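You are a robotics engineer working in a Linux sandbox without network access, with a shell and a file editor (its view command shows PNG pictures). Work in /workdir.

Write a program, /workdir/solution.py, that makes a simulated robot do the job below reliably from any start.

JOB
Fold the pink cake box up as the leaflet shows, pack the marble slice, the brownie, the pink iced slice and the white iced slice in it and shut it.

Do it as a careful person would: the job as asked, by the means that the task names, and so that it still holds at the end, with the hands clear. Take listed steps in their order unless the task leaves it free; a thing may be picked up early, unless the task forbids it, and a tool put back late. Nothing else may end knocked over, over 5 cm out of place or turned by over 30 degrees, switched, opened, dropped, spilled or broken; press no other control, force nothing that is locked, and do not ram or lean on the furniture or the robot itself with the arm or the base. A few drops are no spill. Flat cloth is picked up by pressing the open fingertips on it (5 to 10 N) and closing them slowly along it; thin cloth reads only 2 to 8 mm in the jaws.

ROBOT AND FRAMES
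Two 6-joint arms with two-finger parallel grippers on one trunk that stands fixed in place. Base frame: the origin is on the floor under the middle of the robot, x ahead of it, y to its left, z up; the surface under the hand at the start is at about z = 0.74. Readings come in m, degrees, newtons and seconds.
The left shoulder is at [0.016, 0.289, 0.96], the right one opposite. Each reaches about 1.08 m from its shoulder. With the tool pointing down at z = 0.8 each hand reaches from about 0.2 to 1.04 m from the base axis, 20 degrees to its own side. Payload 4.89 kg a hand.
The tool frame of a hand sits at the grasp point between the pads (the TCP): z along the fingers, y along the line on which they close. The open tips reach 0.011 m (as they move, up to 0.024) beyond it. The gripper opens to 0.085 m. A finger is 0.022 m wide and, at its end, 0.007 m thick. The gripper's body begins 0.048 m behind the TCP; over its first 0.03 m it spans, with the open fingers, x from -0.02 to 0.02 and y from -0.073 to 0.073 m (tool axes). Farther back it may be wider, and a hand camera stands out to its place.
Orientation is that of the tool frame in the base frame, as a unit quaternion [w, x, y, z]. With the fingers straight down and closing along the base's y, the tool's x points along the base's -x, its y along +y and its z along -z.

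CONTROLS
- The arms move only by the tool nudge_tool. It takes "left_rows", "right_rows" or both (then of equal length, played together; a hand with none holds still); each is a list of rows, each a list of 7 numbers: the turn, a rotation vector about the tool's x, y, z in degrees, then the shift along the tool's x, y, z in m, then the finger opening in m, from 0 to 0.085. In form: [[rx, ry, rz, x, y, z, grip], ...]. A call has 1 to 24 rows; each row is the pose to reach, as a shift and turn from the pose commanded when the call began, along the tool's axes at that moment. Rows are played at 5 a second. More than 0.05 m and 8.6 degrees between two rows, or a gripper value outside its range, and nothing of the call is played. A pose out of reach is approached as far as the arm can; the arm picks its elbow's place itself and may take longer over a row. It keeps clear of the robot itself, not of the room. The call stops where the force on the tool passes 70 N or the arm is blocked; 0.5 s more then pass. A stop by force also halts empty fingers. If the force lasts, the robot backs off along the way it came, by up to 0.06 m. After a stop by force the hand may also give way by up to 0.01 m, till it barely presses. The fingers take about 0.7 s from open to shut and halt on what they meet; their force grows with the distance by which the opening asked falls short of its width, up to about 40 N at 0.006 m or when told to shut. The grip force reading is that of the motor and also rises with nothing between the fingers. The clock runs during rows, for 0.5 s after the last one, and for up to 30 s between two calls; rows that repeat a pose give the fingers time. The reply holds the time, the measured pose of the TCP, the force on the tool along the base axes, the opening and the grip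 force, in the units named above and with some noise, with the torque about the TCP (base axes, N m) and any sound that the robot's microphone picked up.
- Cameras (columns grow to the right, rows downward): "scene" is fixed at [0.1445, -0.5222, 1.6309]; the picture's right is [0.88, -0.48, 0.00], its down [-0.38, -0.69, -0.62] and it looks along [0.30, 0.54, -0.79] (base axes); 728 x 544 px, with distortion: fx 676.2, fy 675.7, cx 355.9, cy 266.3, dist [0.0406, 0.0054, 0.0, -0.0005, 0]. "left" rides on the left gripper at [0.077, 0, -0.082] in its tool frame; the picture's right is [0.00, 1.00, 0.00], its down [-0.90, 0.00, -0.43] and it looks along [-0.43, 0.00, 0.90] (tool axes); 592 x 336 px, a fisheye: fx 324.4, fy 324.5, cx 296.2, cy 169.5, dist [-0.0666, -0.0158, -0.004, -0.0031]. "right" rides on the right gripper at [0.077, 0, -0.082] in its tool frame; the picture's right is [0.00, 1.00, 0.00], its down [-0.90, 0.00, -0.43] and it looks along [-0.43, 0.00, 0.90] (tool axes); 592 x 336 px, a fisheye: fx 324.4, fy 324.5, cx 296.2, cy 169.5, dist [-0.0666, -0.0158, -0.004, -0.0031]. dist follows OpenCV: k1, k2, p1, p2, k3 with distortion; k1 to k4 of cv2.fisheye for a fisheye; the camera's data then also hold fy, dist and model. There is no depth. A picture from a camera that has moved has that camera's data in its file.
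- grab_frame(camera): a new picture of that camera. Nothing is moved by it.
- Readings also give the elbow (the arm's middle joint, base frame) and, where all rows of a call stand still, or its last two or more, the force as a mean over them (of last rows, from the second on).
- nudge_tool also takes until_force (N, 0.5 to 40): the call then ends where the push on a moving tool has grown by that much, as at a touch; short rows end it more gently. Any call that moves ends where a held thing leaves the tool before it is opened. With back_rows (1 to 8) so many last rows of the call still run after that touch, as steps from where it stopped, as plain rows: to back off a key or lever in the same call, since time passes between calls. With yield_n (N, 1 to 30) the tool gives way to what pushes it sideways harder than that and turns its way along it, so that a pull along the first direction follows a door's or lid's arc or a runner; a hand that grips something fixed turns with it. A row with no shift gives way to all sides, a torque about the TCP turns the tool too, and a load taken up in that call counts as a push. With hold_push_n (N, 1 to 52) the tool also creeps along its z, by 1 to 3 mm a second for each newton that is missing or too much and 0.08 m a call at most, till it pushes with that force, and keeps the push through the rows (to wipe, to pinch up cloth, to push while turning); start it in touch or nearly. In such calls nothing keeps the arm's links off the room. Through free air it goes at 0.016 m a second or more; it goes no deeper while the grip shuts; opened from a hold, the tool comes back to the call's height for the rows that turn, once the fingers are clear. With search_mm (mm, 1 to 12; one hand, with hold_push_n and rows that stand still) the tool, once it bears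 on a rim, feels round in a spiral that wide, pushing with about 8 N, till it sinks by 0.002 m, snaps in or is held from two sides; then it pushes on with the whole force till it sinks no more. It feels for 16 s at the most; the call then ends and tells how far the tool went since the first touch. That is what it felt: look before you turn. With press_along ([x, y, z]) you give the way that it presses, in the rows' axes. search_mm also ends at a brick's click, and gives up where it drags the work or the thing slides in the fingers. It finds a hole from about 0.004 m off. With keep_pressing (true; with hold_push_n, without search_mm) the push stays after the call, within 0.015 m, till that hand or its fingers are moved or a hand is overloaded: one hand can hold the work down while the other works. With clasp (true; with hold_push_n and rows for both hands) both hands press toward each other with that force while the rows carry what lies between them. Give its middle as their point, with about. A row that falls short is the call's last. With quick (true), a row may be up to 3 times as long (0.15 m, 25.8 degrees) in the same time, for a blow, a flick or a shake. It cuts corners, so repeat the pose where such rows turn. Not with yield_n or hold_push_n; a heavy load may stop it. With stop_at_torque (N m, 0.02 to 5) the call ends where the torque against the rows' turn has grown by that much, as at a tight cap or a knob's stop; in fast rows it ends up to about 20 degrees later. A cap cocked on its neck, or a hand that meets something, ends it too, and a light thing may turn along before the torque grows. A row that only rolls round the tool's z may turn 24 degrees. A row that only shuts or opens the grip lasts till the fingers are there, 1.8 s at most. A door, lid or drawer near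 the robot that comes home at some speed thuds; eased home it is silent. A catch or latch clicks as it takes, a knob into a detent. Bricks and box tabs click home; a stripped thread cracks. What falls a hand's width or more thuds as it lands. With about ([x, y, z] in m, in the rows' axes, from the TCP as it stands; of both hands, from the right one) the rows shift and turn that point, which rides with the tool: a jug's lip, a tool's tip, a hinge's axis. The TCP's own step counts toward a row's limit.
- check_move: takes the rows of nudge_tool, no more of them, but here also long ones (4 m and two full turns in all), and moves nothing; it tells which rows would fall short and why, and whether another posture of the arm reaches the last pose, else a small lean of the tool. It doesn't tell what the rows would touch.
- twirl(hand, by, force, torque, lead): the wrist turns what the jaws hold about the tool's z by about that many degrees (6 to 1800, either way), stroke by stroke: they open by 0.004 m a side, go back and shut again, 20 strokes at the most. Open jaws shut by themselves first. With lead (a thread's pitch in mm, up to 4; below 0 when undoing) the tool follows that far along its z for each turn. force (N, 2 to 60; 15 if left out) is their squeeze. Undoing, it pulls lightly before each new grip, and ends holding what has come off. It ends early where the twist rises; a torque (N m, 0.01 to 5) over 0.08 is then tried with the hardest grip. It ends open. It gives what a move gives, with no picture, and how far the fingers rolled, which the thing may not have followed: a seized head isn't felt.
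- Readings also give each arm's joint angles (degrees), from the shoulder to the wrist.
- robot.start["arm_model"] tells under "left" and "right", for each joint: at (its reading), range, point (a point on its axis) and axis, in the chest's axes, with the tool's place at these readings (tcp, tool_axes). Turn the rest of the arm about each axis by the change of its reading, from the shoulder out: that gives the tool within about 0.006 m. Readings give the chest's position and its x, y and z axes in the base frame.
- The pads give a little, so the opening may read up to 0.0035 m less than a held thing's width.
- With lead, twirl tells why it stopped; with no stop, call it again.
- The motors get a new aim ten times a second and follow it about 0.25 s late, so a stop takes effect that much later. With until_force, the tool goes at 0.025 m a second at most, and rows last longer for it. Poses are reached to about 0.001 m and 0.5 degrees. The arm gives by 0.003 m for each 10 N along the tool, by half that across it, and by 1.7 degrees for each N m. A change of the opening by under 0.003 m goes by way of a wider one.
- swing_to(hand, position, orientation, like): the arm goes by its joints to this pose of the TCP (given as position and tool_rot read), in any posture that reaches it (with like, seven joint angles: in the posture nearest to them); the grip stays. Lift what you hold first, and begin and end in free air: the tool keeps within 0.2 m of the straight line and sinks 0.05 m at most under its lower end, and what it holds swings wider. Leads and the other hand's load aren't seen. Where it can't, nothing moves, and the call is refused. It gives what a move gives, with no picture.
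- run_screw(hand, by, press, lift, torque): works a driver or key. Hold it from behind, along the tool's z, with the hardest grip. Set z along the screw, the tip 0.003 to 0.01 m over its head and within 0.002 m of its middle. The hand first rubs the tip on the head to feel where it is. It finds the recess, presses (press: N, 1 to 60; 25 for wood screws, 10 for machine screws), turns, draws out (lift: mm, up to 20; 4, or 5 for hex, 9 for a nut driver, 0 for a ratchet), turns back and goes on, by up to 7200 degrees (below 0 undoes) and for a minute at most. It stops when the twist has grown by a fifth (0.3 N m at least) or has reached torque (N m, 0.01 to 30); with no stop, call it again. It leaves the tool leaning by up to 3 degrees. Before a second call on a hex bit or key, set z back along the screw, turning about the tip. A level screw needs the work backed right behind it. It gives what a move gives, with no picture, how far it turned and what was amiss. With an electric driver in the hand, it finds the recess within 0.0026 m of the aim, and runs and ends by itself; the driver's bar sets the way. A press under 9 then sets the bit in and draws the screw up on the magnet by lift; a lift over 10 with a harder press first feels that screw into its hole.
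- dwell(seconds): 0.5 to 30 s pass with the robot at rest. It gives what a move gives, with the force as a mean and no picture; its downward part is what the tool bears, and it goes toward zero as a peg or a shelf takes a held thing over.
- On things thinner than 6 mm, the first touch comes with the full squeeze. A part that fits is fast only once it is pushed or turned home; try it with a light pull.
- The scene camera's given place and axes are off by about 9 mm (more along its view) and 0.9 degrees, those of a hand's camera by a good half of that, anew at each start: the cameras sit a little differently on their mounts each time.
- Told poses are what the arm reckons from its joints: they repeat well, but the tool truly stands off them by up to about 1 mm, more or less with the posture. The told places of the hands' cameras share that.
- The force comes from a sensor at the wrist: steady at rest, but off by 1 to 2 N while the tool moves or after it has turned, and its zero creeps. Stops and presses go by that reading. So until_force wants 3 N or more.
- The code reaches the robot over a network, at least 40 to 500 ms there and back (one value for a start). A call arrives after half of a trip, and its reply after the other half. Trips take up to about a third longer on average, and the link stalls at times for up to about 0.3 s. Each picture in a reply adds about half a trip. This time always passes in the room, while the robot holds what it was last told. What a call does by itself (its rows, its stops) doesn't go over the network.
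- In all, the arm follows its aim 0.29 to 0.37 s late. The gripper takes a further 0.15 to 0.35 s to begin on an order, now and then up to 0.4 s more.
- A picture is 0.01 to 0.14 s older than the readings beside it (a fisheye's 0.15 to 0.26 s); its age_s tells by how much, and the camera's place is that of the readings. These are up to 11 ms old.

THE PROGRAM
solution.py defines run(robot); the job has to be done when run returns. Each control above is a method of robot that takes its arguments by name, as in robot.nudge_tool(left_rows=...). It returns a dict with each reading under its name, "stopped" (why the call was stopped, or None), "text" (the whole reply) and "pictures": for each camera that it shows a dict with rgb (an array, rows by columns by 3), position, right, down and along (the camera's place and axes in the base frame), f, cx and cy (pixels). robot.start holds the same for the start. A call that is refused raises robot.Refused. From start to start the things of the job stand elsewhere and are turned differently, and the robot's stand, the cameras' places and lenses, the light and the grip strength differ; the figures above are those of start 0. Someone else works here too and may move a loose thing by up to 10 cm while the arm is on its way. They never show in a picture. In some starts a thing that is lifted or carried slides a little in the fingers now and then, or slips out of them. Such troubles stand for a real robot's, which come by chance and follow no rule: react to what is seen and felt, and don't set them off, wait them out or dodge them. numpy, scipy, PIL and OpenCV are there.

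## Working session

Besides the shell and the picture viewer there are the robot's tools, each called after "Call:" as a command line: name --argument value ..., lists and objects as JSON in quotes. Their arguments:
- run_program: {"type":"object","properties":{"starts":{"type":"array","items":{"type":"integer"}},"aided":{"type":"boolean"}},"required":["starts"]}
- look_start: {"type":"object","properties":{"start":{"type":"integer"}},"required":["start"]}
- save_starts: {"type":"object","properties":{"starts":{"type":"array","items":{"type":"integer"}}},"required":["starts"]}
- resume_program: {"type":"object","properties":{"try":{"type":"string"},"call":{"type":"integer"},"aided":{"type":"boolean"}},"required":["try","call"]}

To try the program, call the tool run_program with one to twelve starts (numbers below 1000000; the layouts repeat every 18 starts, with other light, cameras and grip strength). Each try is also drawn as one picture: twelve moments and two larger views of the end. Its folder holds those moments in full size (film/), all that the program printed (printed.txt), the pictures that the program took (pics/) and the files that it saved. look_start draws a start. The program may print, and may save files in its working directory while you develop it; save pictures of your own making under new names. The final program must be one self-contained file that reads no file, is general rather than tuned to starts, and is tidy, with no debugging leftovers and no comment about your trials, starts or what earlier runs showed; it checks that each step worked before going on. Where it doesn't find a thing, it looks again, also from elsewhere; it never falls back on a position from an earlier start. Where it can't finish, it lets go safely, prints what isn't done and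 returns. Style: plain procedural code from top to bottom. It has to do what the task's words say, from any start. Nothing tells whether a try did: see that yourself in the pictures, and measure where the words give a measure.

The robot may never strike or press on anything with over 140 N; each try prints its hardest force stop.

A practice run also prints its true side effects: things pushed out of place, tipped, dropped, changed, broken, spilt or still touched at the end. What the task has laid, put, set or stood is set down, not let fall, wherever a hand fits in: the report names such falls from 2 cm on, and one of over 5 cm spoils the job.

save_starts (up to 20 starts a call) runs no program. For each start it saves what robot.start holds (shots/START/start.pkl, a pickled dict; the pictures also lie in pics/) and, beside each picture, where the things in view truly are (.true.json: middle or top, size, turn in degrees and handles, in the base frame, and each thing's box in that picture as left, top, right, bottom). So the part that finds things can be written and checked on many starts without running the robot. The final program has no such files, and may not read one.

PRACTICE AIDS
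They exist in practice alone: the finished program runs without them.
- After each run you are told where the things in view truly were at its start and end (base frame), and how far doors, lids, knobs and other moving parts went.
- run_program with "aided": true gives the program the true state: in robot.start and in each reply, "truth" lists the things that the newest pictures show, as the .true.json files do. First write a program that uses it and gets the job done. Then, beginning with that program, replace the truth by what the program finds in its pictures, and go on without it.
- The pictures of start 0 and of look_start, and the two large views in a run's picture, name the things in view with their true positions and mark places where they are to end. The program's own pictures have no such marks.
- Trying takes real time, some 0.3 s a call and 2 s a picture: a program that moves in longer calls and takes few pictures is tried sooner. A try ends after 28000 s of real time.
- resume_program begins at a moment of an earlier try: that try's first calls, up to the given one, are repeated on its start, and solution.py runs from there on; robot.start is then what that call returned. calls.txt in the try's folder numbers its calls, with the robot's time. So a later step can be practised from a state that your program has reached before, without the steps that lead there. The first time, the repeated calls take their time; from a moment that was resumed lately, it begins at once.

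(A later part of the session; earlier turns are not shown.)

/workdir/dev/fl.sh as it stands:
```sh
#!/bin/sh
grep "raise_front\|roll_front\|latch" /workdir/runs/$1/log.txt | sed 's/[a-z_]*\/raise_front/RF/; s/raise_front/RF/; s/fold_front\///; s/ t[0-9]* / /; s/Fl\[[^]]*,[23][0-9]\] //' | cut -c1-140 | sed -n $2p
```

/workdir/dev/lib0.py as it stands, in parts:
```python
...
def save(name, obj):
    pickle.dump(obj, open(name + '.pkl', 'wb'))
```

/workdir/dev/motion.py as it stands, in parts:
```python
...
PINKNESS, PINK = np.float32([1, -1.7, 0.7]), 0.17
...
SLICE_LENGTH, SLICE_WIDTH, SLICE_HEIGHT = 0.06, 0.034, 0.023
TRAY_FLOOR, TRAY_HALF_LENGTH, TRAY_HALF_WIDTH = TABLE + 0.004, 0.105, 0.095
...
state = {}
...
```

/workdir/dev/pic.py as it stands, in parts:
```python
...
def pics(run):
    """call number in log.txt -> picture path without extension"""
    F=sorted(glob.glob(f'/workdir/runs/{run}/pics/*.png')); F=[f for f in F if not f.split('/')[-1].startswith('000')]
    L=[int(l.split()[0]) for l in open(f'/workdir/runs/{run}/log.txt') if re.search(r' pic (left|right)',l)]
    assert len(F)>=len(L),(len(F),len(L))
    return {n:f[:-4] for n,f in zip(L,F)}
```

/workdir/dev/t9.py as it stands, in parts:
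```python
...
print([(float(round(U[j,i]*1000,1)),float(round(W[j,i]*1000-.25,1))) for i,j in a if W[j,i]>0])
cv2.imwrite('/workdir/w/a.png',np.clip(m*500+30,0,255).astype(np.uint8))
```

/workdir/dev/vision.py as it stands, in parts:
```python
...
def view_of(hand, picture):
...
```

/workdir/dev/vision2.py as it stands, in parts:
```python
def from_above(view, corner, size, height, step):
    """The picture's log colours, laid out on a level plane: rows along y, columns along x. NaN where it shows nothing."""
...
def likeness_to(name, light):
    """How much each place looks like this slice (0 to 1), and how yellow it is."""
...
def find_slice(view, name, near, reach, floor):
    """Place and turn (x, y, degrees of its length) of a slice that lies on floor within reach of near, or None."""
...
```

Call:
run_program --starts '[20,23,25,26,27]' --aided true

```text
start 20: the program ran to its end; ended at 494 s after 241 calls; force stops 2, the hardest at 73 N; side effects: none; picture: runs/048_start20/film.png
truly, at the start (base frame, m): pink cake box middle [0.513, 0.166, 0.741], turned -90.0 degrees; marble slice middle [0.541, -0.116, 0.755], turned -173.0 degrees; pink cake box inside top [0.514, 0.166, 0.742], turned -90.0 degrees; brownie middle [0.458, -0.126, 0.755], turned -173.0 degrees; pink iced slice middle [0.469, -0.225, 0.755], turned -173.0 degrees; white iced slice middle [0.553, -0.215, 0.755], turned -173.0 degrees; pink cake box back wall middle [0.604, 0.165, 0.741], turned to -0.0 degrees (shut 90.0, open 0.0); pink cake box front wall middle [0.422, 0.166, 0.741], turned to -0.0 degrees (shut 90.0, open 0.0); pink cake box right side middle [0.512, 0.044, 0.741], turned to -0.0 degrees (shut 90.0, open 0.0); pink cake box left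 side middle [0.514, 0.288, 0.741], turned to -0.0 degrees (shut 90.0, open 0.0); pink cake box right back ear middle [0.602, 0.044, 0.741], turned to 0.0 degrees (shut 90.0, open 0.0); pink cake box left back ear middle [0.604, 0.287, 0.741], turned to 0.0 degrees (shut 90.0, open 0.0); pink cake box wall top middle [0.394, 0.166, 0.741], turned to -0.0 degrees (shut 90.0, open 0.0); pink cake box lid middle [0.691, 0.165, 0.741], turned to 0.0 degrees (shut 90.0, open 0.0); pink cake box right front ear middle [0.421, 0.044, 0.741], turned to -0.0 degrees (shut 90.0, open 0.0); pink cake box left front ear middle [0.422, 0.288, 0.741], turned to -0.0 degrees (shut 90.0, open 0.0)
truly, at the end (base frame, m): pink cake box middle [0.503, 0.144, 0.741], turned -91.0 degrees; marble slice middle [0.541, -0.116, 0.755], turned -173.0 degrees; pink cake box inside top [0.504, 0.144, 0.742], turned -91.0 degrees; brownie middle [0.458, -0.126, 0.755], turned -173.0 degrees; pink iced slice middle [0.469, -0.225, 0.755], turned -173.0 degrees; white iced slice middle [0.553, -0.215, 0.755], turned -173.0 degrees; pink cake box left back ear middle [0.567, 0.214, 0.769], turned to 88.5 degrees (shut 90.0, open 0.0); pink cake box right back ear middle [0.564, 0.072, 0.77], turned to 88.6 degrees (shut 90.0, open 0.0); pink cake box right side middle [0.501, 0.046, 0.767], turned to 83.9 degrees (shut 90.0, open 0.0); pink cake box left side middle [0.505, 0.243, 0.767], turned to 84.0 degrees (shut 90.0, open 0.0); pink cake box inner wall middle [0.43, 0.146, 0.797], turned to 62.7 degrees (shut 90.0, open 0.0); pink cake box right front ear middle [0.436, 0.076, 0.77], turned to 83.3 degrees (shut 90.0, open 0.0); pink cake box left front ear middle [0.439, 0.216, 0.77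], turned to 83.3 degrees (shut 90.0, open 0.0); pink cake box wall top middle [0.406, 0.147, 0.784], turned to 42.6 degrees (shut 90.0, open 0.0); pink cake box back wall middle [0.594, 0.142, 0.741], turned to -0.0 degrees (shut 90.0, open 0.0); pink cake box left lid wing middle [0.687, 0.252, 0.741], turned to 0.5 degrees (shut 90.0, open 0.0)
truly, parts that move: pink cake box back wall turns from 90 (shut) to 0 (open) degrees: -0 at the start, -0.1 to 0.3 on the way, -0 at the end; pink cake box front wall turns from 90 (shut) to 0 (open) degrees: -0 at the start, -0.1 to 90.6 on the way, 51.9 at the end; pink cake box right side turns from 90 (shut) to 0 (open) degrees: -0 at the start, -0.1 to 142.1 on the way, 83.9 at the end; pink cake box left side turns from 90 (shut) to 0 (open) degrees: -0 at the start, -0 to 142.1 on the way, 84 at the end; pink cake box right back ear turns from 90 (shut) to 0 (open) degrees: 0 at the start, -8.9 to 156.8 on the way, 88.6 at the end; pink cake box left back ear turns from 90 (shut) to 0 (open) degrees: 0 at the start, -9 to 156.9 on the way, 88.5 at the end; pink cake box wall top turns from 90 (shut) to 0 (open) degrees: -0 at the start, -0 to 73.7 on the way, 42.6 at the end; pink cake box lid turns from 90 (shut) to 0 (open) degrees: 0 at the start, -0.3 to 0 on the way, 0 at the end
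Stopped: the front wall did not lock. Not done: fold the box, pack the slices, shut the box.

start 23: the program ran to its end; ended at 524 s after 313 calls; force stops 0; side effects: none; picture: runs/048_start23/film.png
truly, at the start (base frame, m): pink cake box middle [0.349, 0.169, 0.741], turned -83.0 degrees; marble slice middle [0.363, -0.08, 0.755], turned -110.0 degrees; pink cake box inside top [0.351, 0.17, 0.742], turned -83.0 degrees; brownie middle [0.334, -0.159, 0.755], turned -110.0 degrees; pink iced slice middle [0.428, -0.194, 0.755], turned -110.0 degrees; white iced slice middle [0.457, -0.115, 0.755], turned -110.0 degrees; pink cake box lid middle [0.526, 0.191, 0.741], turned to -0.0 degrees (shut 90.0, open 0.0); pink cake box lid flap middle [0.608, 0.201, 0.741], turned to -0.0 degrees (shut 90.0, open 0.0); pink cake box back wall middle [0.44, 0.18, 0.741], turned to -0.0 degrees (shut 90.0, open 0.0); pink cake box right lid wing middle [0.543, 0.08, 0.741], turned to 0.0 degrees (shut 90.0, open 0.0); pink cake box left lid wing middle [0.515, 0.303, 0.741], turned to 0.0 degrees (shut 90.0, open 0.0); pink cake box right back ear middle [0.454, 0.06, 0.741], turned to 0.0 degrees (shut 90.0, open 0.0); pink cake box left back ear middle [0.424, 0.301, 0.741], turned to 0.0 degrees (shut 90.0, open 0.0); pink cake box right side middle [0.364, 0.048, 0.741], turned to -0.0 degrees (shut 90.0, open 0.0); pink cake box left side middle [0.335, 0.291, 0.741], turned to -0.0 degrees (shut 90.0, open 0.0); cake finger tray middle [0.396, -0.137, 0.745], turned -110.0 degrees
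truly, at the end (base frame, m): pink cake box right lid wing middle [0.435, 0.091, 0.772], turned to 94.4 degrees (shut 90.0, open 0.0); pink cake box lid middle [0.439, 0.182, 0.791], turned to 93.8 degrees (shut 90.0, open 0.0); pink cake box left lid wing middle [0.438, 0.273, 0.772], turned to 94.3 degrees (shut 90.0, open 0.0); pink cake box right side middle [0.432, 0.086, 0.767], turned to 89.5 degrees (shut 90.0, open 0.0); pink cake box left side middle [0.435, 0.278, 0.767], turned to 89.5 degrees (shut 90.0, open 0.0); pink cake box back wall middle [0.499, 0.181, 0.767], turned to 87.8 degrees (shut 90.0, open 0.0); pink cake box wall top middle [0.371, 0.183, 0.793], turned to 87.9 degrees (shut 90.0, open 0.0); pink cake box left front ear middle [0.372, 0.25, 0.767], turned to 89.6 degrees (shut 90.0, open 0.0); pink cake box lid flap middle [0.377, 0.183, 0.768], turned to 86.1 degrees (shut 90.0, open 0.0); pink cake box inner wall middle [0.374, 0.183, 0.768], turned to 91.3 degrees (shut 90.0, open 0.0); pink cake box front wall middle [0.369, 0.183, 0.767], turned to 89.5 degrees (shut 90.0, open 0.0); cake finger tray middle [0.396, -0.137, 0.745], turned -110.0 degrees; box leaflet middle [0.86, 0.248, 0.873], turned -86.0 degrees
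truly, parts that move: pink cake box lid turns from 90 (shut) to 0 (open) degrees: -0 at the start, -0.2 to 94 on the way, 93.8 at the end; pink cake box lid flap turns from 90 (shut) to 0 (open) degrees: -0 at the start, -0 to 125.8 on the way, 86.1 at the end; pink cake box back wall turns from 90 (shut) to 0 (open) degrees: -0 at the start, -0.5 to 87.8 on the way, 87.8 at the end; pink cake box right lid wing turns from 90 (shut) to 0 (open) degrees: 0 at the start, 0 to 162 on the way, 94.4 at the end; pink cake box left lid wing turns from 90 (shut) to 0 (open) degrees: 0 at the start, 0 to 162.5 on the way, 94.3 at the end; pink cake box right back ear turns from 90 (shut) to 0 (open) degrees: 0 at the start, -9.7 to 156.8 on the way, 89.5 at the end; pink cake box left back ear turns from 90 (shut) to 0 (open) degrees: 0 at the start, -9.5 to 157.3 on the way, 89.5 at the end; pink cake box right side turns from 90 (shut) to 0 (open) degrees: -0 at the start, -0.1 to 142.5 on the way, 89.5 at the end

start 25: the program ran to its end; ended at 592 s after 305 calls; force stops 0; side effects: none; picture: runs/048_start25/film.png
truly, at the start (base frame, m): pink cake box middle [0.508, 0.181, 0.741], turned -91.0 degrees; marble slice middle [0.457, -0.132, 0.755], turned -170.0 degrees; pink cake box inside top [0.509, 0.181, 0.742], turned -91.0 degrees; brownie middle [0.375, -0.147, 0.755], turned -170.0 degrees; pink iced slice middle [0.393, -0.246, 0.755], turned -170.0 degrees; white iced slice middle [0.475, -0.23, 0.755], turned -170.0 degrees; pink cake box back wall middle [0.599, 0.18, 0.741], turned to -0.0 degrees (shut 90.0, open 0.0); pink cake box lid middle [0.686, 0.179, 0.741], turned to 0.0 degrees (shut 90.0, open 0.0); pink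 cake box left back ear middle [0.6, 0.302, 0.741], turned to 0.0 degrees (shut 90.0, open 0.0); pink cake box right back ear middle [0.596, 0.058, 0.741], turned to 0.0 degrees (shut 90.0, open 0.0); pink cake box left side middle [0.51, 0.303, 0.741], turned to -0.0 degrees (shut 90.0, open 0.0); pink cake box left lid wing middle [0.691, 0.291, 0.741], turned to 0.0 degrees (shut 90.0, open 0.0); pink cake box right side middle [0.506, 0.059, 0.741], turned to -0.0 degrees (shut 90.0, open 0.0); pink cake box right lid wing middle [0.688, 0.067, 0.741], turned to 0.0 degrees (shut 90.0, open 0.0); pink cake box front wall middle [0.417, 0.183, 0.741], turned to -0.0 degrees (shut 90.0, open 0.0); pink cake box lid flap middle [0.769, 0.178, 0.741], turned to -0.0 degrees (shut 90.0, open 0.0)
truly, at the end (base frame, m): pink cake box right lid wing middle [0.546, 0.053, 0.773], turned to 94.3 degrees (shut 90.0, open 0.0); pink cake box lid middle [0.549, 0.144, 0.793], turned to 92.7 degrees (shut 90.0, open 0.0); pink cake box left lid wing middle [0.545, 0.235, 0.773], turned to 94.8 degrees (shut 90.0, open 0.0); pink cake box right side middle [0.543, 0.048, 0.767], turned to 89.4 degrees (shut 90.0, open 0.0); pink cake box left side middle [0.543, 0.241, 0.767], turned to 89.4 degrees (shut 90.0, open 0.0); pink cake box back wall middle [0.609, 0.145, 0.767], turned to 87.7 degrees (shut 90.0, open 0.0); pink cake box wall top middle [0.481, 0.144, 0.793], turned to 88.9 degrees (shut 90.0, open 0.0); pink cake box lid flap middle [0.487, 0.144, 0.77], turned to 87.2 degrees (shut 90.0, open 0.0); pink cake box inner wall middle [0.484, 0.144, 0.768], turned to 90.3 degrees (shut 90.0, open 0.0); pink cake box front wall middle [0.478, 0.144, 0.767], turned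 to 89.5 degrees (shut 90.0, open 0.0); cake finger tray middle [0.425, -0.189, 0.745], turned -170.0 degrees; box leaflet middle [0.972, 0.157, 0.873], turned -93.0 degrees
truly, parts that move: pink cake box back wall turns from 90 (shut) to 0 (open) degrees: -0 at the start, -0.4 to 87.7 on the way, 87.7 at the end; pink cake box lid turns from 90 (shut) to 0 (open) degrees: 0 at the start, -0.2 to 93.2 on the way, 92.7 at the end; pink cake box left back ear turns from 90 (shut) to 0 (open) degrees: 0 at the start, -9.8 to 157.1 on the way, 89.5 at the end; pink cake box right back ear turns from 90 (shut) to 0 (open) degrees: 0 at the start, -9 to 156.8 on the way, 89.5 at the end; pink cake box left side turns from 90 (shut) to 0 (open) degrees: -0 at the start, -0 to 142.5 on the way, 89.4 at the end; pink cake box left lid wing turns from 90 (shut) to 0 (open) degrees: 0 at the start, 0 to 162 on the way, 94.8 at the end; pink cake box right side turns from 90 (shut) to 0 (open) degrees: -0 at the start, -0.1 to 142 on the way, 89.4 at the end; pink cake box right lid wing turns from 90 (shut) to 0 (open) degrees: 0 at the start, 0 to 161.2 on the way, 94.3 at the end

start 26: the program ran to its end; ended at 536 s after 283 calls; force stops 0; side effects: none; picture: runs/048_start26/film.png
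truly, at the start (base frame, m): pink cake box middle [0.362, 0.046, 0.741], turned -112.0 degrees; marble slice middle [0.393, -0.334, 0.756], turned 13.0 degrees; pink cake box inside top [0.363, 0.046, 0.742], turned -112.0 degrees; brownie middle [0.475, -0.316, 0.756], turned 13.0 degrees; pink iced slice middle [0.453, -0.218, 0.757], turned 13.0 degrees; white iced slice middle [0.371, -0.237, 0.757], turned 13.0 degrees; pink cake box left lid wing middle [0.571, 0.083, 0.741], turned to 0.0 degrees (shut 90.0, open 0.0); pink cake box left back ear middle [0.49, 0.126, 0.741], turned to 0.0 degrees (shut 90.0, open 0.0); pink cake box lid middle [0.527, -0.02, 0.741], turned to 0.0 degrees (shut 90.0, open 0.0); pink cake box back wall middle [0.446, 0.012, 0.741], turned to -0.0 degrees (shut 90.0, open 0.0); pink cake box lid flap middle [0.604, -0.051, 0.741], turned to 0.0 degrees (shut 90.0, open 0.0); churn bridge middle [0.531, -0.815, 0.793], turned -90.0 degrees; pink cake box left side middle [0.407, 0.159, 0.741], turned to 0.0 degrees (shut 90.0, open 0.0); bridge rest middle [0.531, -0.815, 0.748], turned -90.0 degrees; pink cake box right lid wing middle [0.488, -0.125, 0.741], turned to -0.2 degrees (shut 90.0, open 0.0); box leaflet middle [0.867, 0.113, 0.873], turned -91.0 degrees
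truly, at the end (base frame, m): pink cake box middle [0.444, 0.134, 0.741], turned -92.0 degrees; marble slice middle [0.45, 0.2, 0.753], turned 88.0 degrees; pink cake box inside top [0.445, 0.134, 0.742], turned -92.0 degrees; brownie middle [0.447, 0.159, 0.753], turned 87.0 degrees; pink iced slice middle [0.453, -0.218, 0.755], turned 13.0 degrees; white iced slice middle [0.371, -0.237, 0.755], turned 13.0 degrees; cake finger tray middle [0.423, -0.276, 0.745], turned 13.0 degrees; pink cake box left lid wing middle [0.59, 0.22, 0.829], turned to 95.5 degrees (shut 90.0, open 0.0); pink cake box right lid wing middle [0.584, 0.039, 0.829], turned to 94.8 degrees (shut 90.0, open 0.0); pink cake box right side middle [0.44, 0.038, 0.767], turned to 89.2 degrees (shut 90.0, open 0.0); pink cake box right back ear middle [0.504, 0.064, 0.767], turned to 88.8 degrees (shut 90.0, open 0.0); pink cake box left side middle [0.447, 0.231, 0.767], turned to 89.2 degrees (shut 90.0, open 0.0); pink cake box left back ear middle [0.509, 0.201, 0.767], turned to 89.5 degrees (shut 90.0, open 0.0); pink cake box lid flap middle [0.637, 0.128, 0.871], turned to 68.9 degrees (shut 90.0, open 0.0); pink cake box lid middle [0.596, 0.129, 0.812], turned to -0.4 degrees (shut 90.0, open 0.0); pink cake box wall top middle [0.381, 0.137, 0.793], turned to 87.7 degrees (shut 90.0, open 0.0)
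truly, parts that move: pink cake box left lid wing turns from 90 (shut) to 0 (open) degrees: 0 at the start, -0.1 to 161.8 on the way, 95.5 at the end; pink cake box left back ear turns from 90 (shut) to 0 (open) degrees: 0 at the start, -8.8 to 156.7 on the way, 89.5 at the end; pink cake box lid turns from 90 (shut) to 0 (open) degrees: 0 at the start, -0.4 to 1.2 on the way, -0.4 at the end; pink cake box back wall turns from 90 (shut) to 0 (open) degrees: -0 at the start, -0.8 to 38.9 on the way, 38.9 at the end; pink cake box lid flap turns from 90 (shut) to 0 (open) degrees: 0 at the start, 0 to 124.3 on the way, 68.9 at the end; pink cake box left side turns from 90 (shut) to 0 (open) degrees: 0 at the start, 0 to 142 on the way, 89.2 at the end; pink cake box right lid wing turns from 90 (shut) to 0 (open) degrees: -0.2 at the start, -0.2 to 160.8 on the way, 94.8 at the end; pink cake box right back ear turns from 90 (shut) to 0 (open) degrees: 0 at the start, -6.5 to 155.7 on the way, 88.8 at the end
Stopped: the pink iced slice could not be made out from near. Not done: pack the slices, shut the box.

start 27: the program ran to its end; ended at 651 s after 310 calls; force stops 0; side effects: none; picture: runs/048_start27/film.png
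truly, at the start (base frame, m): pink cake box middle [0.443, 0.207, 0.741], turned -77.0 degrees; marble slice middle [0.559, -0.074, 0.755], turned 154.0 degrees; pink cake box inside top [0.444, 0.207, 0.742], turned -77.0 degrees; brownie middle [0.483, -0.037, 0.755], turned 154.0 degrees; pink iced slice middle [0.439, -0.127, 0.755], turned 154.0 degrees; white iced slice middle [0.515, -0.164, 0.755], turned 154.0 degrees; pink cake box back wall middle [0.531, 0.228, 0.741], turned to -0.0 degrees (shut 90.0, open 0.0); pink cake box lid middle [0.616, 0.248, 0.741], turned to -0.0 degrees (shut 90.0, open 0.0); pink cake box right lid wing middle [0.645, 0.14, 0.741], turned to 0.0 degrees (shut 90.0, open 0.0); pink cake box right back ear middle [0.558, 0.109, 0.741], turned to 0.0 degrees (shut 90.0, open 0.0); pink cake box lid flap middle [0.696, 0.267, 0.741], turned to -0.0 degrees (shut 90.0, open 0.0); pink cake box left lid wing middle [0.593, 0.358, 0.741], turned to 0.0 degrees (shut 90.0, open 0.0); pink cake box right side middle [0.471, 0.088, 0.741], turned to -0.0 degrees (shut 90.0, open 0.0); pink cake box left back ear middle [0.502, 0.346, 0.741], turned to 0.0 degrees (shut 90.0, open 0.0); pink cake box left side middle [0.415, 0.326, 0.741], turned to -0.0 degrees (shut 90.0, open 0.0); cake finger tray middle [0.499, -0.101, 0.745], turned 154.0 degrees
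truly, at the end (base frame, m): pink cake box middle [0.542, 0.237, 0.741], turned -90.0 degrees; pink cake box right lid wing middle [0.545, 0.146, 0.772], turned to 94.0 degrees (shut 90.0, open 0.0); pink cake box lid middle [0.548, 0.237, 0.792], turned to 93.2 degrees (shut 90.0, open 0.0); pink cake box right side middle [0.542, 0.14, 0.767], turned to 89.5 degrees (shut 90.0, open 0.0); pink cake box left lid wing middle [0.544, 0.328, 0.772], turned to 93.8 degrees (shut 90.0, open 0.0); pink cake box left side middle [0.542, 0.333, 0.767], turned to 89.5 degrees (shut 90.0, open 0.0); pink cake box back wall middle [0.608, 0.237, 0.767], turned to 87.8 degrees (shut 90.0, open 0.0); pink cake box wall top middle [0.48, 0.236, 0.793], turned to 88.8 degrees (shut 90.0, open 0.0); pink cake box lid flap middle [0.486, 0.236, 0.769], turned to 86.7 degrees (shut 90.0, open 0.0); pink cake box inner wall middle [0.483, 0.236, 0.768], turned to 90.4 degrees (shut 90.0, open 0.0); pink cake box front wall middle [0.477, 0.236, 0.767], turned to 89.5 degrees (shut 90.0, open 0.0); cake finger tray middle [0.499, -0.101, 0.745], turned 154.0 degrees; box leaflet middle [0.97, 0.141, 0.873], turned -89.0 degrees
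truly, parts that move: pink cake box back wall turns from 90 (shut) to 0 (open) degrees: -0 at the start, -0.5 to 87.8 on the way, 87.8 at the end; pink cake box lid turns from 90 (shut) to 0 (open) degrees: -0 at the start, -0.2 to 93.5 on the way, 93.2 at the end; pink cake box right lid wing turns from 90 (shut) to 0 (open) degrees: 0 at the start, 0 to 161.4 on the way, 94 at the end; pink cake box right back ear turns from 90 (shut) to 0 (open) degrees: 0 at the start, -8.2 to 156.9 on the way, 89.5 at the end; pink cake box lid flap turns from 90 (shut) to 0 (open) degrees: -0 at the start, -0 to 123.9 on the way, 86.7 at the end; pink cake box left lid wing turns from 90 (shut) to 0 (open) degrees: 0 at the start, -0.1 to 160.4 on the way, 93.8 at the end; pink cake box right side turns from 90 (shut) to 0 (open) degrees: -0 at the start, -0 to 141.7 on the way, 89.5 at the end; pink cake box left back ear turns from 90 (shut) to 0 (open) degrees: 0 at the start, -8.4 to 157.8 on the way, 89.5 at the end
```

```bash
cd /workdir/dev; ./fl.sh 048_start20 4,62 | cut -c1-128; grep -n "MATCH 2" ../runs/048_start20/log.txt | tail -5 | cut -c1-220
```

```text
116 RF/peel R[-183.1,0.5,0.3] g0.0 Fr[-10,-1,4] |
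117 RF/peel R[-168.4,0.3,37.1] g0.0 Fr[-7,-1,4] | box=[0,0,1]/0/t0 fw=-0 iw=30 wt=15
118 RF/peel R[-191.6,-0.2,5.2] g0.0 | fw=0 iw=11 wt=1
119 RF R[-191.6,-28.6,2.0] g50.4 |
120 RF R[-130.8,-28.3,50.3] g50.4 | fw=5 iw=73 wt=15
121 RF R[-137.7,-28.4,26.8] g50.4 Fr[3,0,3] | fw=1 iw=67 wt=11
122 RF R[-116.4,-28.3,56.4] g50.4 | fw=30 iw=65 wt=12
123 RF R[-111.2,-0.0,61.4] g50.4 | fw=44 iw=76 wt=13
124 roll_front R[-83.9,-0.1,58.1] g50.4 Fr[1,3,3] | fw=65 iw=85 lfe=85 ls=82 rfe=85 rs=82
125 roll_front R[-71.5,-0.1,55.8] g46.8 Fr[3,3,6] | fw=75 iw=86 lfe=87 rfe=87 wt=12
126 roll_front R[-62.6,-0.2,50.8] g40.7 Fr[2,3,5] | fw=80 iw=93 lfe=93 ls=85 rfe=93 rs=85
127 roll_front R[-56.4,-0.3,46.3] g36.8 Fr[5,3,5] | fw=84 iw=101 lfe=89 ls=86 rfe=89 rs=86 wt=11
128 roll_front R[-51.6,0.0,37.8] g33.6 Fr[1,2,4] | fw=89 iw=111 lfe=90 rfe=90 wt=12
129 roll_front R[-51.1,-0.5,30.8] g28.8 | fw=90 iw=125 ls=87 rs=87 wt=10
130 roll_front STOP(row 2 : the held thing left the tool; the commande) R[-53.2,-0.2,24.5] g23.9/3N | iw=130 wt=17
131 roll_front R[-53.5,-0.2,25.4] g23.7/3N |
132 roll_front R[-57.1,-0.1,23.3] g16.0/5N Fr[2,1,5] | iw=128 ls=88 rs=88 wt=32
133 roll_front R[-62.2,-0.1,20.1] g6.0/22N Fr[0,-1,5] | fw=91 iw=126 wt=53
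134 latch_front L[-61.8,79.1,59.5] g0.0 Fl[-5,0,-2] Fr[1,1,4] | box=[1,1,1]/0/t0 iw=125 wt=54
135 latch_front/press_down L[-61.7,79.1,57.1] g0.0 Fl[-8,0,13] Fr[1,2,6] | wt=55
136 latch_front Fl[-6,1,12] R[-61.5,-0.4,17.3] g10.4 | iw=109 ls=89 rs=89 wt=69
137 latch_front/press_down L[-60.9,79.1,55.8] g0.0 Fr[3,2,1] | iw=105 wt=73
138 latch_front/press_down L[-60.8,79.2,55.6] g0.0 Fl[-14,-1,49] Fr[3,3,0] |
139 latch_front Fl[-14,0,50] R[-60.5,-0.6,17.8] g8.0/21N Fr[5,2,1] | box=[1,0,1]/0/t0
140 latch_front Fl[-13,-1,49] R[-62.2,-0.5,19.3] g30.0 |
141 latch_front Fl[-14,-1,49] R[-60.8,-0.2,18.2] g8.0/22N Fr[4,2,2] | box=[1,0,1]/-1/t0
142 latch_front Fl[-13,-1,49] R[-61.6,-0.5,19.3] g30.0 |
143 latch_front Fl[-13,0,50] R[-61.0,-0.3,18.3] g8.0/22N Fr[3,2,1] | box=[0,0,1]/-1/t0
144 latch_front Fl[-13,-1,49] R[-61.5,-0.6,19.4] g29.5 | box=[1,0,1]/-1/t0
145 latch_front L[-3.0,172.0,105.8] g0.0 | box=[-9,1,1]/-1/t0 fw=88 iw=95 lbe=89 ls=88 rs=88 wt=52
155 RF R[-178.2,-31.9,137.0] g50.4 | box=[0,1,1]/0/t0
156 RF R[-192.8,-26.2,1.0] g50.4 |
157 RF R[-132.4,-31.9,48.4] g50.4 |
158 RF R[-138.9,-27.2,25.9] g50.4 Fr[4,2,2] |
159 RF R[-115.5,-29.3,57.8] g50.4 |
160 RF R[-108.3,-1.6,63.1] g50.4 |
161 roll_front R[-84.8,-2.6,58.7] g50.4 |
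162 roll_front R[-73.4,-1.3,54.7] g46.3 Fr[2,2,3] | box=[0,0,1]/0/t0 fw=55 iw=74 lfe=88 rfe=88
163 roll_front R[-64.7,-2.0,50.5] g43.3 | fw=68 iw=72 lfe=91 ls=89 rfe=91 rs=89 wt=41
164 roll_front R[-58.9,-2.8,45.8] g36.0 Fr[2,2,3] | fw=77 iw=77 lfe=89 ls=90 rfe=89 rs=90
165 roll_front R[-51.9,-0.6,37.5] g33.2 | fw=87 iw=83 ls=87 rs=87 wt=44
166 roll_front R[-51.5,0.2,30.8] g30.0 Fr[0,3,1] | box=[1,0,1]/0/t0 fw=89 iw=91 lfe=90 rfe=90 wt=48
167 roll_front R[-54.0,0.3,25.0] g23.7 Fr[1,2,3] | fw=90 iw=101 lfe=91 rfe=91 wt=51
168 roll_front R[-58.1,0.6,20.5] g15.3 Fr[0,1,3] | iw=112 lfe=90 ls=88 rfe=90 rs=88 wt=56
169 roll_front STOP(row 3 : the held thing left the tool; the commande) R[-61.3,0.8,17.5] g8.0/21N | box=[1,1,1]/0/t0 iw=118 wt=
170 roll_front R[-61.2,0.5,17.5] g6.4/22N Fr[2,5,1] | box=[1,0,1]/0/t0
171 latch_front L[-61.7,78.5,59.7] g0.0 Fl[-5,1,-3] | box=[1,-1,2]/-1/t0 iw=119 wt=61
172 latch_front/press_down L[-60.8,78.4,56.9] g0.0 Fl[-9,0,13] Fr[3,2,1] |
173 latch_front Fl[-5,-2,12] R[-60.9,-0.6,18.2] g10.4 | box=[1,-1,1]/-1/t0 iw=103 ls=89 rs=89 wt=74
174 latch_front/press_down L[-60.3,78.1,55.9] g0.0 Fr[3,2,1] | fw=91 iw=104 wt=73
175 latch_front/press_down L[-60.3,78.1,55.7] g0.0 Fl[-12,-4,50] Fr[3,3,0] |
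176 latch_front Fl[-13,-3,49] R[-60.0,-0.7,18.3] g8.4/22N Fr[5,3,1] |
177 latch_front Fl[-12,-3,49] R[-61.2,-0.1,19.7] g30.4 |
178 latch_front Fl[-13,-2,50] R[-60.8,-0.5,18.4] g8.4/22N Fr[4,2,1] | box=[0,-2,1]/-1/t0
179 latch_front Fl[-12,-3,49] R[-61.4,-0.5,19.3] g30.4 |
180 latch_front Fl[-12,-3,49] R[-60.9,-0.4,19.0] g8.4/22N Fr[3,3,1] | box=[0,-2,1]/-2/t0
181 latch_front Fl[-12,-3,49] R[-61.6,-0.6,19.4] g30.4 |
182 latch_front L[-2.8,172.8,106.3] g0.0 | box=[-9,-1,1]/-2/t0 fw=88 iw=95 ls=88 rs=88 wt=53
192 RF R[-171.9,-31.9,139.1] g50.0 |
132:   MATCH 2 True [567,568] [0.5242,0.1432,-0.07] true at [-1.2,-0.2] ls=85(84) lfe=82(82) lbe=96(90) rs=85(84) rfe=81(82) rbe=100(90)
178:   MATCH 2 True [749,687] [0.5136,0.1443,-0.0746] true at [-0.6,0.7] fw=44(88) wt=76(52) iw=37(73) ls=86(86) lfe=82(85) lbe=94(89) rs=87(86) rfe=81(85) rbe=102(89)
219:   MATCH 2 True [725,735] [0.4984,0.1441,-1.1712] true at [-0.4,-0.1] fw=44(88) wt=77(53) iw=36(73) ls=87(86) lfe=81(85) lbe=103(89) rs=88(86) rfe=81(85) rbe=103(89)
249:   MATCH 2 True [505,758] [0.5018,0.1443,-1.2931] true at [-0.8,-0.3] fw=45(52) wt=73(42) iw=38(69) ls=86(85) lfe=81(84) lbe=102(89) rs=86(85) rfe=81(84) rbe=107(89)
279:   MATCH 2 True [709,664] [0.5039,0.1442,-1.3196] true at [-0.9,-0.2] fw=12(52) wt=111(43) iw=3(63) ls=84(84) lfe=22(83) lbe=95(88) rs=85(84) rfe=13(83) rbe=108(89)
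```

```bash
cd /workdir/runs; grep "raise_back" 048_start26/log.txt | cut -c1-170; grep "SLICE" 048_start26/log.txt | tail -22; for s in 23 25 27; do echo $s; grep -o "HELD\[[^]]*\]" 048_start$s/log.txt | tr '\n' ' '; grep -c SLICE 048_start$s/log.txt; grep "SLICE.*None" 048_start$s/log.txt; done
```

```text
199 raise_back/hold t384 L[-64.0,49.9,90.3] g0.0 |
201 raise_back/hold t385 L[-64.4,49.8,61.4] g0.0 |
204 raise_back t394 Fl[-5,-1,30] R[184.4,-90.1,21.9] g2.0 Fr[1,-4,-1] | box=[2,-1,1]/0/t0 rw=96
205 raise_back t397 Fl[-4,-1,29] R[45.4,-90.5,119.4] g2.0 | lid=1 rbe=90 rw=97
206 raise_back t403 Fl[-4,0,29] |
207 raise_back t406 Fl[-4,-1,29] R[121.2,-90.0,107.0] g26.1 | iw=91 lid=-0 rbe=89 rw=95
208 raise_back t407 Fl[-4,0,29] R[98.4,-85.8,152.3] g26.1 |
   SLICE marble slice 0.22 [0.392,-0.338,102.0] err [-1.0,-4.4,-1.0]
   SLICE brownie 0.22 [0.475,-0.32,103.0] err [-0.4,-4.1,0.0]
   SLICE pink iced slice 0.22 [0.453,-0.221,-79.5] err [0.0,-3.1,-2.5]
   SLICE white iced slice 0.22 [0.371,-0.239,-77.5] err [-0.2,-2.4,-0.5]
   SLICE marble slice 0.04 [0.393,-0.336,103.0] err [-0.4,-1.5,0.0]
   SLICE marble slice 0.03 [0.45,0.202,0.0] err [-0.4,1.6,2.0]
   SLICE brownie 0.04 [0.474,-0.317,104.5] err [-0.7,-1.1,1.5]
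   SLICE brownie 0.03 [0.446,0.161,-3.5] err [-0.7,1.5,-0.5]
   SLICE pink iced slice 0.04 None err 
   SLICE pink iced slice 0.14 [0.453,-0.217,-80.5] err [0.5,1.4,-3.5]
   SLICE pink iced slice 0.04 None err 
   SLICE pink iced slice 0.14 [0.453,-0.219,-77.5] err [-0.0,-1.3,-0.5]
   SLICE pink iced slice 0.04 None err 
   SLICE pink iced slice 0.14 [0.455,-0.216,103.0] err [1.7,1.9,0.0]
   SLICE pink iced slice 0.04 None err 
   SLICE pink iced slice 0.14 [0.454,-0.216,102.5] err [1.5,1.9,-0.5]
   SLICE pink iced slice 0.04 None err 
   SLICE pink iced slice 0.14 [0.453,-0.219,-77.5] err [-0.0,-1.4,-0.5]
   SLICE pink iced slice 0.04 None err 
23
HELD[1,0,15] HELD[1,0,15] HELD[0,1,14] HELD[0,0,15] HELD[0,0,15] HELD[1,0,15] HELD[0,0,16] HELD[0,0,16] HELD[0,0,15] HELD[0,0,16] HELD[-1,0,15] HELD[0,0,16] HELD[1,1,14] HELD[1,0,15] HELD[0,0,15] HELD[1,0,15] HELD[1,0,15] HELD[1,0,15] HELD[2,0,15] HELD[2,0,15] HELD[2,0,15] HELD[2,0,15] HELD[2,0,14] HELD[3,0,15] 14
   SLICE white iced slice 0.04 None err 
25
HELD[1,0,14] HELD[2,0,14] HELD[0,1,14] HELD[0,0,14] HELD[0,0,14] HELD[1,0,13] HELD[0,0,14] HELD[0,0,14] HELD[-1,1,14] HELD[-1,1,15] HELD[-1,0,15] HELD[-1,1,15] HELD[0,0,14] HELD[1,0,14] HELD[0,1,14] HELD[0,1,18] HELD[0,1,18] HELD[-1,0,18] HELD[1,1,15] HELD[1,1,15] HELD[0,0,15] HELD[0,1,15] HELD[0,1,15] HELD[0,1,15] 12
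27
HELD[0,0,15] HELD[0,0,15] HELD[0,0,15] HELD[0,0,16] HELD[-1,0,15] HELD[0,0,16] HELD[-1,0,15] HELD[0,0,15] HELD[0,0,15] HELD[-1,0,15] HELD[0,1,14] HELD[0,0,15] HELD[-1,0,15] HELD[-1,0,15] HELD[-1,0,15] HELD[-1,0,16] HELD[-1,0,15] HELD[-1,0,16] HELD[1,1,15] HELD[2,0,15] HELD[1,0,15] HELD[1,0,15] HELD[1,0,15] HELD[2,0,16] 13
```

```bash
cd /workdir/dev; cat pic.py; grep -B1 "SLICE pink iced slice 0.04 None" ../runs/048_start26/log.txt | head -2 | cut -c1-100;  grep -B1 "SLICE white iced slice 0.04 None" ../runs/048_start23/log.txt | head -2 | cut -c1-100; sed -n '/^19[0-9] /,/^24[0-9] /p' ../runs/048_start20/log.txt | grep STOP | cut -c1-200; cat t9.py | head -30
```

```text
import glob,re
def pics(run):
    """call number in log.txt -> picture path without extension"""
    F=sorted(glob.glob(f'/workdir/runs/{run}/pics/*.png')); F=[f for f in F if not f.split('/')[-1].startswith('000')]
    L=[int(l.split()[0]) for l in open(f'/workdir/runs/{run}/log.txt') if re.search(r' pic (left|right)',l)]
    assert len(F)>=len(L),(len(F),len(L))
    return {n:f[:-4] for n,f in zip(L,F)}
250 pack/hover_over pic right |
   SLICE pink iced slice 0.04 None err 
268 pack/hover_over pic right |
   SLICE white iced slice 0.04 None err 
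206 fold_front/roll_front t424 STOP(row 2 : the force on the tool passed its limit at ) Fl[-3,-1,5] R[-54.7,-1.4,53.7] g23.7 Fr[-2,2,8] | fw=66 iw=71 lfe=133 rfe=133 wt=44
232 fold_front/roll_front t478 STOP(row 3 : the force on the tool passed its limit at ) Fl[-3,1,5] R[-55.9,-0.2,53.9] g26.7/3N Fr[-4,1,14] | box=[1,0,1]/0/t0 fw=71 iw=48 lfe=127 ls=92 rfe=127 rs=92 wt
from t6 import *
import glob,json
A={}
for s in D:
    out,TR=pickle.load(open(f'/workdir/runs/039_start{s}/survey.pkl','rb')); box=D[s][2]; state['box']=box
    for n,t in TR.items():
        if 'cake box' in n and 'centre' in t: A.setdefault(n,[]).append(np.r_[in_box(np.array(t['centre'])),in_box(np.array(t.get('pivot',t['centre']))),t.get('size',[])])
for n in A:
    if 'right' not in n: print(n[13:],(np.mean(A[n],0)*1000).round(1).tolist())
names=list(PANELS); owner=np.repeat(np.arange(len(names)),[len(p['outline']) for p in PANELS.values()]); flat=np.concatenate([p['outline'] for p in PANELS.values()])
# groups of outline points, each with its own outward offset (mm)
def group(k):
    n=names[owner[k]].replace('left ','').replace('right ',''); u,v=flat[k,0]*1000,abs(flat[k,1])*1000
    if n=='inner wall': return (n,'tab' if 36<v<68 else 'end') if u<-171 else (n,'side')
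    if n=='flap': return (n,'end' if u>282 else 'side')
    if 'ear' in n: return (n,'end' if abs(u)>120 else 'side' if v>146 else 'bevel')
    if n=='wing': return (n,'side' if v>136 else 'far' if u>217 else 'arc')
    return (n,'')
G=sorted({group(k) for k in range(len(flat))}); gi=np.array([G.index(group(k)) for k in range(len(flat))])
rowsA=[];rowsb=[];nv=0;blocks=[]
for si,s in enumerate(D):
    V,N,box,out=D[s]; reset(box); fit_box(V,{},HANDS); P=outlines(state['box'],state['bend']); E=[find_edges(v,P,4) for v in V]; P=outlines(box,state['bend'])
    for v,(i,f,nr,fo) in zip(V,E):
        h=v['hand']; m=state['mount'][h].copy(); r=lambda Q:((project(v,Q)-fo)*nr).sum(1); r0=r(P[f,i]); J=np.zeros((len(i),len(G)+36))
        for k in range(6):
            state['mount'][h]=m+np.eye(6)[k]*1e-4; J[:,len(G)+si*12+HANDS.index(h)*6+k]=(r(P[f,i])-r0)/0.1
        state['mount'][h]=m
        t=P[0,i+1 if i.max()+1<P.shape[1] else np.minimum(i+1,P.shape[1]-1)]-P[0,i-1]; n3=np.cross(t,UP); n3/=np.linalg.norm(n3,axis=1,keepdims=True)
        J[np.arange(len(i)),gi[i]]=np.abs(r(P[f,i]+n3*1e-3)-r0)
        rowsA.append(J); rowsb.append(-r0)
```

```bash
cd /workdir/dev; cat > sv.py <<'E'
"""offline slice vision on a run's pictures"""
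import json,pickle,glob,numpy as np,cv2
from PIL import Image
from pic import pics
exec(open('motion.py').read()+open('vision.py').read()+open('vision2.py').read())
def load(run,n):
    f=pics(run)[n]; j=json.load(open(f+'.json')); j['rgb']=np.array(Image.open(f+'.png').convert('RGB'))
    for k in('position','right','down','along'): j[k]=np.array(j[k])
    S=sorted(glob.glob(f'/workdir/runs/{run}/state_*.pkl')); S=[s for s in S if int(s[-7:-4])<=n] or S[:1]
    state.update(pickle.load(open(S[-1],'rb')))
    return view_of('left' if 'left' in f.split('/')[-1] else 'right',j)
E
python3 - <<'E'
from sv import *
out=[]
for run,n,name,near in(('048_start26',250,'pink iced slice',(0.453,-0.218)),('048_start23',268,'white iced slice',(0.457,-0.115))):
    v=load(run,n); c=np.array(near)-0.1; L=from_above(v,c,[0.2,0.2],TRAY_FLOOR+SLICE_HEIGHT,0.001); u=np.isnan(L[...,0]); L[u]=np.median(L[~u],axis=0)
    lk,_=likeness_to(name,L); p=L@PINKNESS; print(name,'centre',L[95:105,95:105].mean((0,1)),p[95:105,95:105].mean(),find_slice(v,name,near,0.04,TRAY_FLOOR))
    a=cv2.resize(np.clip(np.exp(L),0,255).astype(np.uint8),(336,336)); b=cv2.resize(np.repeat((lk*255).astype(np.uint8)[...,None],3,2),(336,336))
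    out.append(np.hstack([v['rgb'],a,b]))
Image.fromarray(np.vstack(out)).save('/workdir/w/a.png')
E
```

```text
pink iced slice centre [5.295449  4.72043   4.6493754] 0.5252788 None
white iced slice centre [5.258664  5.1693206 5.086177 ] 0.03114055 None
```

View /workdir/w/a.png

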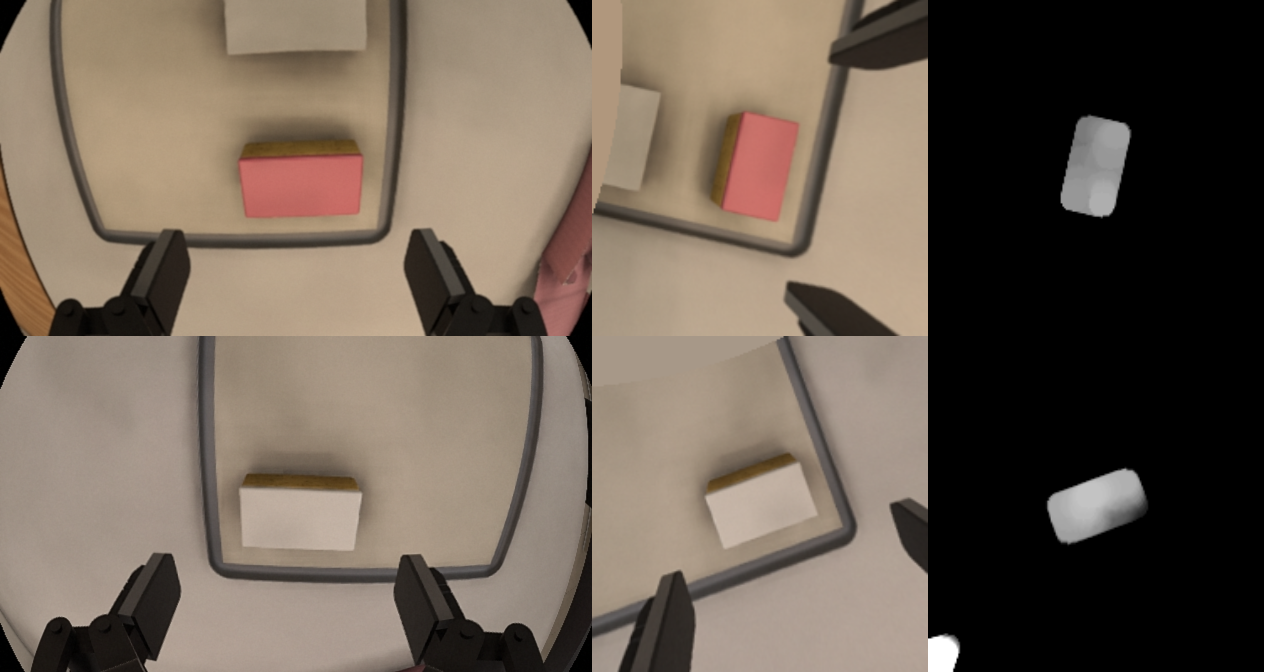

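```bash
cd /workdir; ls shots | tr '\n' ' '; ls shots/1 shots/1/pics; python3 -c "
import json; j=json.load(open('/workdir/shots/1/pics/000_right.true.json')); print(str(j)[:700])"; sed -n 1,40p dev/t8.py
```

```text
0 1 10 11 12 13 14 15 16 17 2 3 4 5 6 7 8 9 shots/1:
pics
start.pkl

shots/1/pics:
000_left.json
000_left.png
000_left.true.json
000_right.json
000_right.png
000_right.true.json
000_scene.json
000_scene.png
000_scene.true.json
{'time_s': 0.0, 'things': [{'name': 'pink cake box', 'centre': [0.379, 0.143, 0.741], 'size': [0.192, 0.129, 0.002], 'yaw': -96.0, 'tilt': 0, 'foot_top_z': [0.74, 0.742], 'box': [486, -90, 592, 34]}, {'name': 'marble slice', 'centre': [0.378, -0.107, 0.755], 'size': [0.034, 0.06, 0.023], 'yaw': -161.0, 'tilt': 0, 'foot_top_z': [0.744, 0.767], 'box': [433, -103, 496, -53]}, {'name': 'pink cake box inside', 'top': [0.381, 0.143, 0.742], 'size': [0.166, 0.096], 'yaw': -96.0}, {'name': 'brownie', 'centre': [0.299, -0.134, 0.755], 'size': [0.034, 0.06, 0.023], 'yaw': -161.0, 'tilt': 0, 'foot_top_z': [0.744, 0.767], 'box': [406, -135, 475, -91]}, {'name': 'pink iced slice', 'centre': [0.331, -0.22
from t6 import *
names=list(PANELS); owner=np.repeat(np.arange(len(names)),[len(p['outline']) for p in PANELS.values()]); flat=np.concatenate([p['outline'] for p in PANELS.values()])
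acc={}
for s in D:
    V,N,box,out=D[s]; reset(box); fit_box(V,{},HANDS); M={h:state['mount'][h].copy() for h in HANDS}; state['box']=box.copy(); P=outlines(box,state['bend']); rows=[]
    for v,nm in zip(V,N):
        h=v['hand']; m=M[h].copy()
        for reach in (8,3):
            state['mount'][h]=m; i,f,nr,fo=find_edges(v,P,reach)
            def mis(x):
                state['mount'][h]=x; return ((project(v,P[f,i])-fo)*nr).sum(1)
            m=least_squares(mis,m,loss='cauchy',f_scale=reach/5,x_scale=0.01).x
        r=mis(m)
        R=cv2.Rodrigues(m[3:])[0]@v['axes']; pos=np.array(v['position'])-R.T@m[:3]
        dr=Rotation.from_matrix(R.T@v['axes']).as_rotvec()
        rows.append((h,nm,(pos-v['position'])*1000,dr*1000,v['axes'],np.median(np.abs(r))))
        dist=np.linalg.norm(P[f,i]-pos,axis=1)
        for k,e,d in zip(i,r,dist):
            if abs(e)<2.5: acc.setdefault(k,[]).append(-e*d/324*1000)
    # split into a part fixed to the camera and a part fixed in the room
    for h in HANDS:
        Q=[r for r in rows if r[0]==h]; A=np.vstack([np.hstack([r[4].T,np.eye(3)[:,:2]]) for r in Q])
        for j,lab in ((2,'pos'),(3,'rot')):
            y=np.concatenate([r[j] for r in Q]); x=np.linalg.lstsq(A,y,rcond=None)[0]
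            print(s,h,lab,'mount',x[:3].round(1),'room',x[3:].round(1),'rms',(y-A@x).reshape(-1,3).std(0).round(1),'med px %.2f'%np.mean([r[5] for r in Q]))
for n in names:
    ks=[k for k in acc if names[owner[k]]==n and len(acc[k])>15]
    if ks: print(n,' '.join('(%.0f,%.0f)%+.1f'%(flat[k,0]*1000,flat[k,1]*1000,np.median(acc[k])) for k in sorted(ks)[::3]))
```

Call:
save_starts --starts '[1001,1002,1003,1004,1005,1006,1007,1008,1009,1010,1011,1012,1013,1014,1015,1016,1017,1018,1019,1020]'

```text
shots/1001: start.pkl, pics/000_scene.true.json, pics/000_right.true.json, pics/000_left.true.json
shots/1002: start.pkl, pics/000_scene.true.json, pics/000_right.true.json, pics/000_left.true.json
shots/1003: start.pkl, pics/000_scene.true.json, pics/000_right.true.json, pics/000_left.true.json
shots/1004: start.pkl, pics/000_scene.true.json, pics/000_right.true.json, pics/000_left.true.json
shots/1005: start.pkl, pics/000_scene.true.json, pics/000_right.true.json, pics/000_left.true.json
shots/1006: start.pkl, pics/000_scene.true.json, pics/000_right.true.json, pics/000_left.true.json
shots/1007: start.pkl, pics/000_scene.true.json, pics/000_right.true.json, pics/000_left.true.json
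shots/1008: start.pkl, pics/000_scene.true.json, pics/000_right.true.json, pics/000_left.true.json
shots/1009: start.pkl, pics/000_scene.true.json, pics/000_right.true.json, pics/000_left.true.json
shots/1010: start.pkl, pics/000_scene.true.json, pics/000_right.true.json, pics/000_left.true.json
shots/1011: start.pkl, pics/000_scene.true.json, pics/000_right.true.json, pics/000_left.true.json
shots/1012: start.pkl, pics/000_scene.true.json, pics/000_right.true.json, pics/000_left.true.json
shots/1013: start.pkl, pics/000_scene.true.json, pics/000_right.true.json, pics/000_left.true.json
shots/1014: start.pkl, pics/000_scene.true.json, pics/000_right.true.json, pics/000_left.true.json
shots/1015: start.pkl, pics/000_scene.true.json, pics/000_right.true.json, pics/000_left.true.json
shots/1016: start.pkl, pics/000_scene.true.json, pics/000_right.true.json, pics/000_left.true.json
shots/1017: start.pkl, pics/000_scene.true.json, pics/000_right.true.json, pics/000_left.true.json
shots/1018: start.pkl, pics/000_scene.true.json, pics/000_right.true.json, pics/000_left.true.json
shots/1019: start.pkl, pics/000_scene.true.json, pics/000_right.true.json, pics/000_left.true.json
shots/1020: start.pkl, pics/000_scene.true.json, pics/000_right.true.json, pics/000_left.true.json
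```

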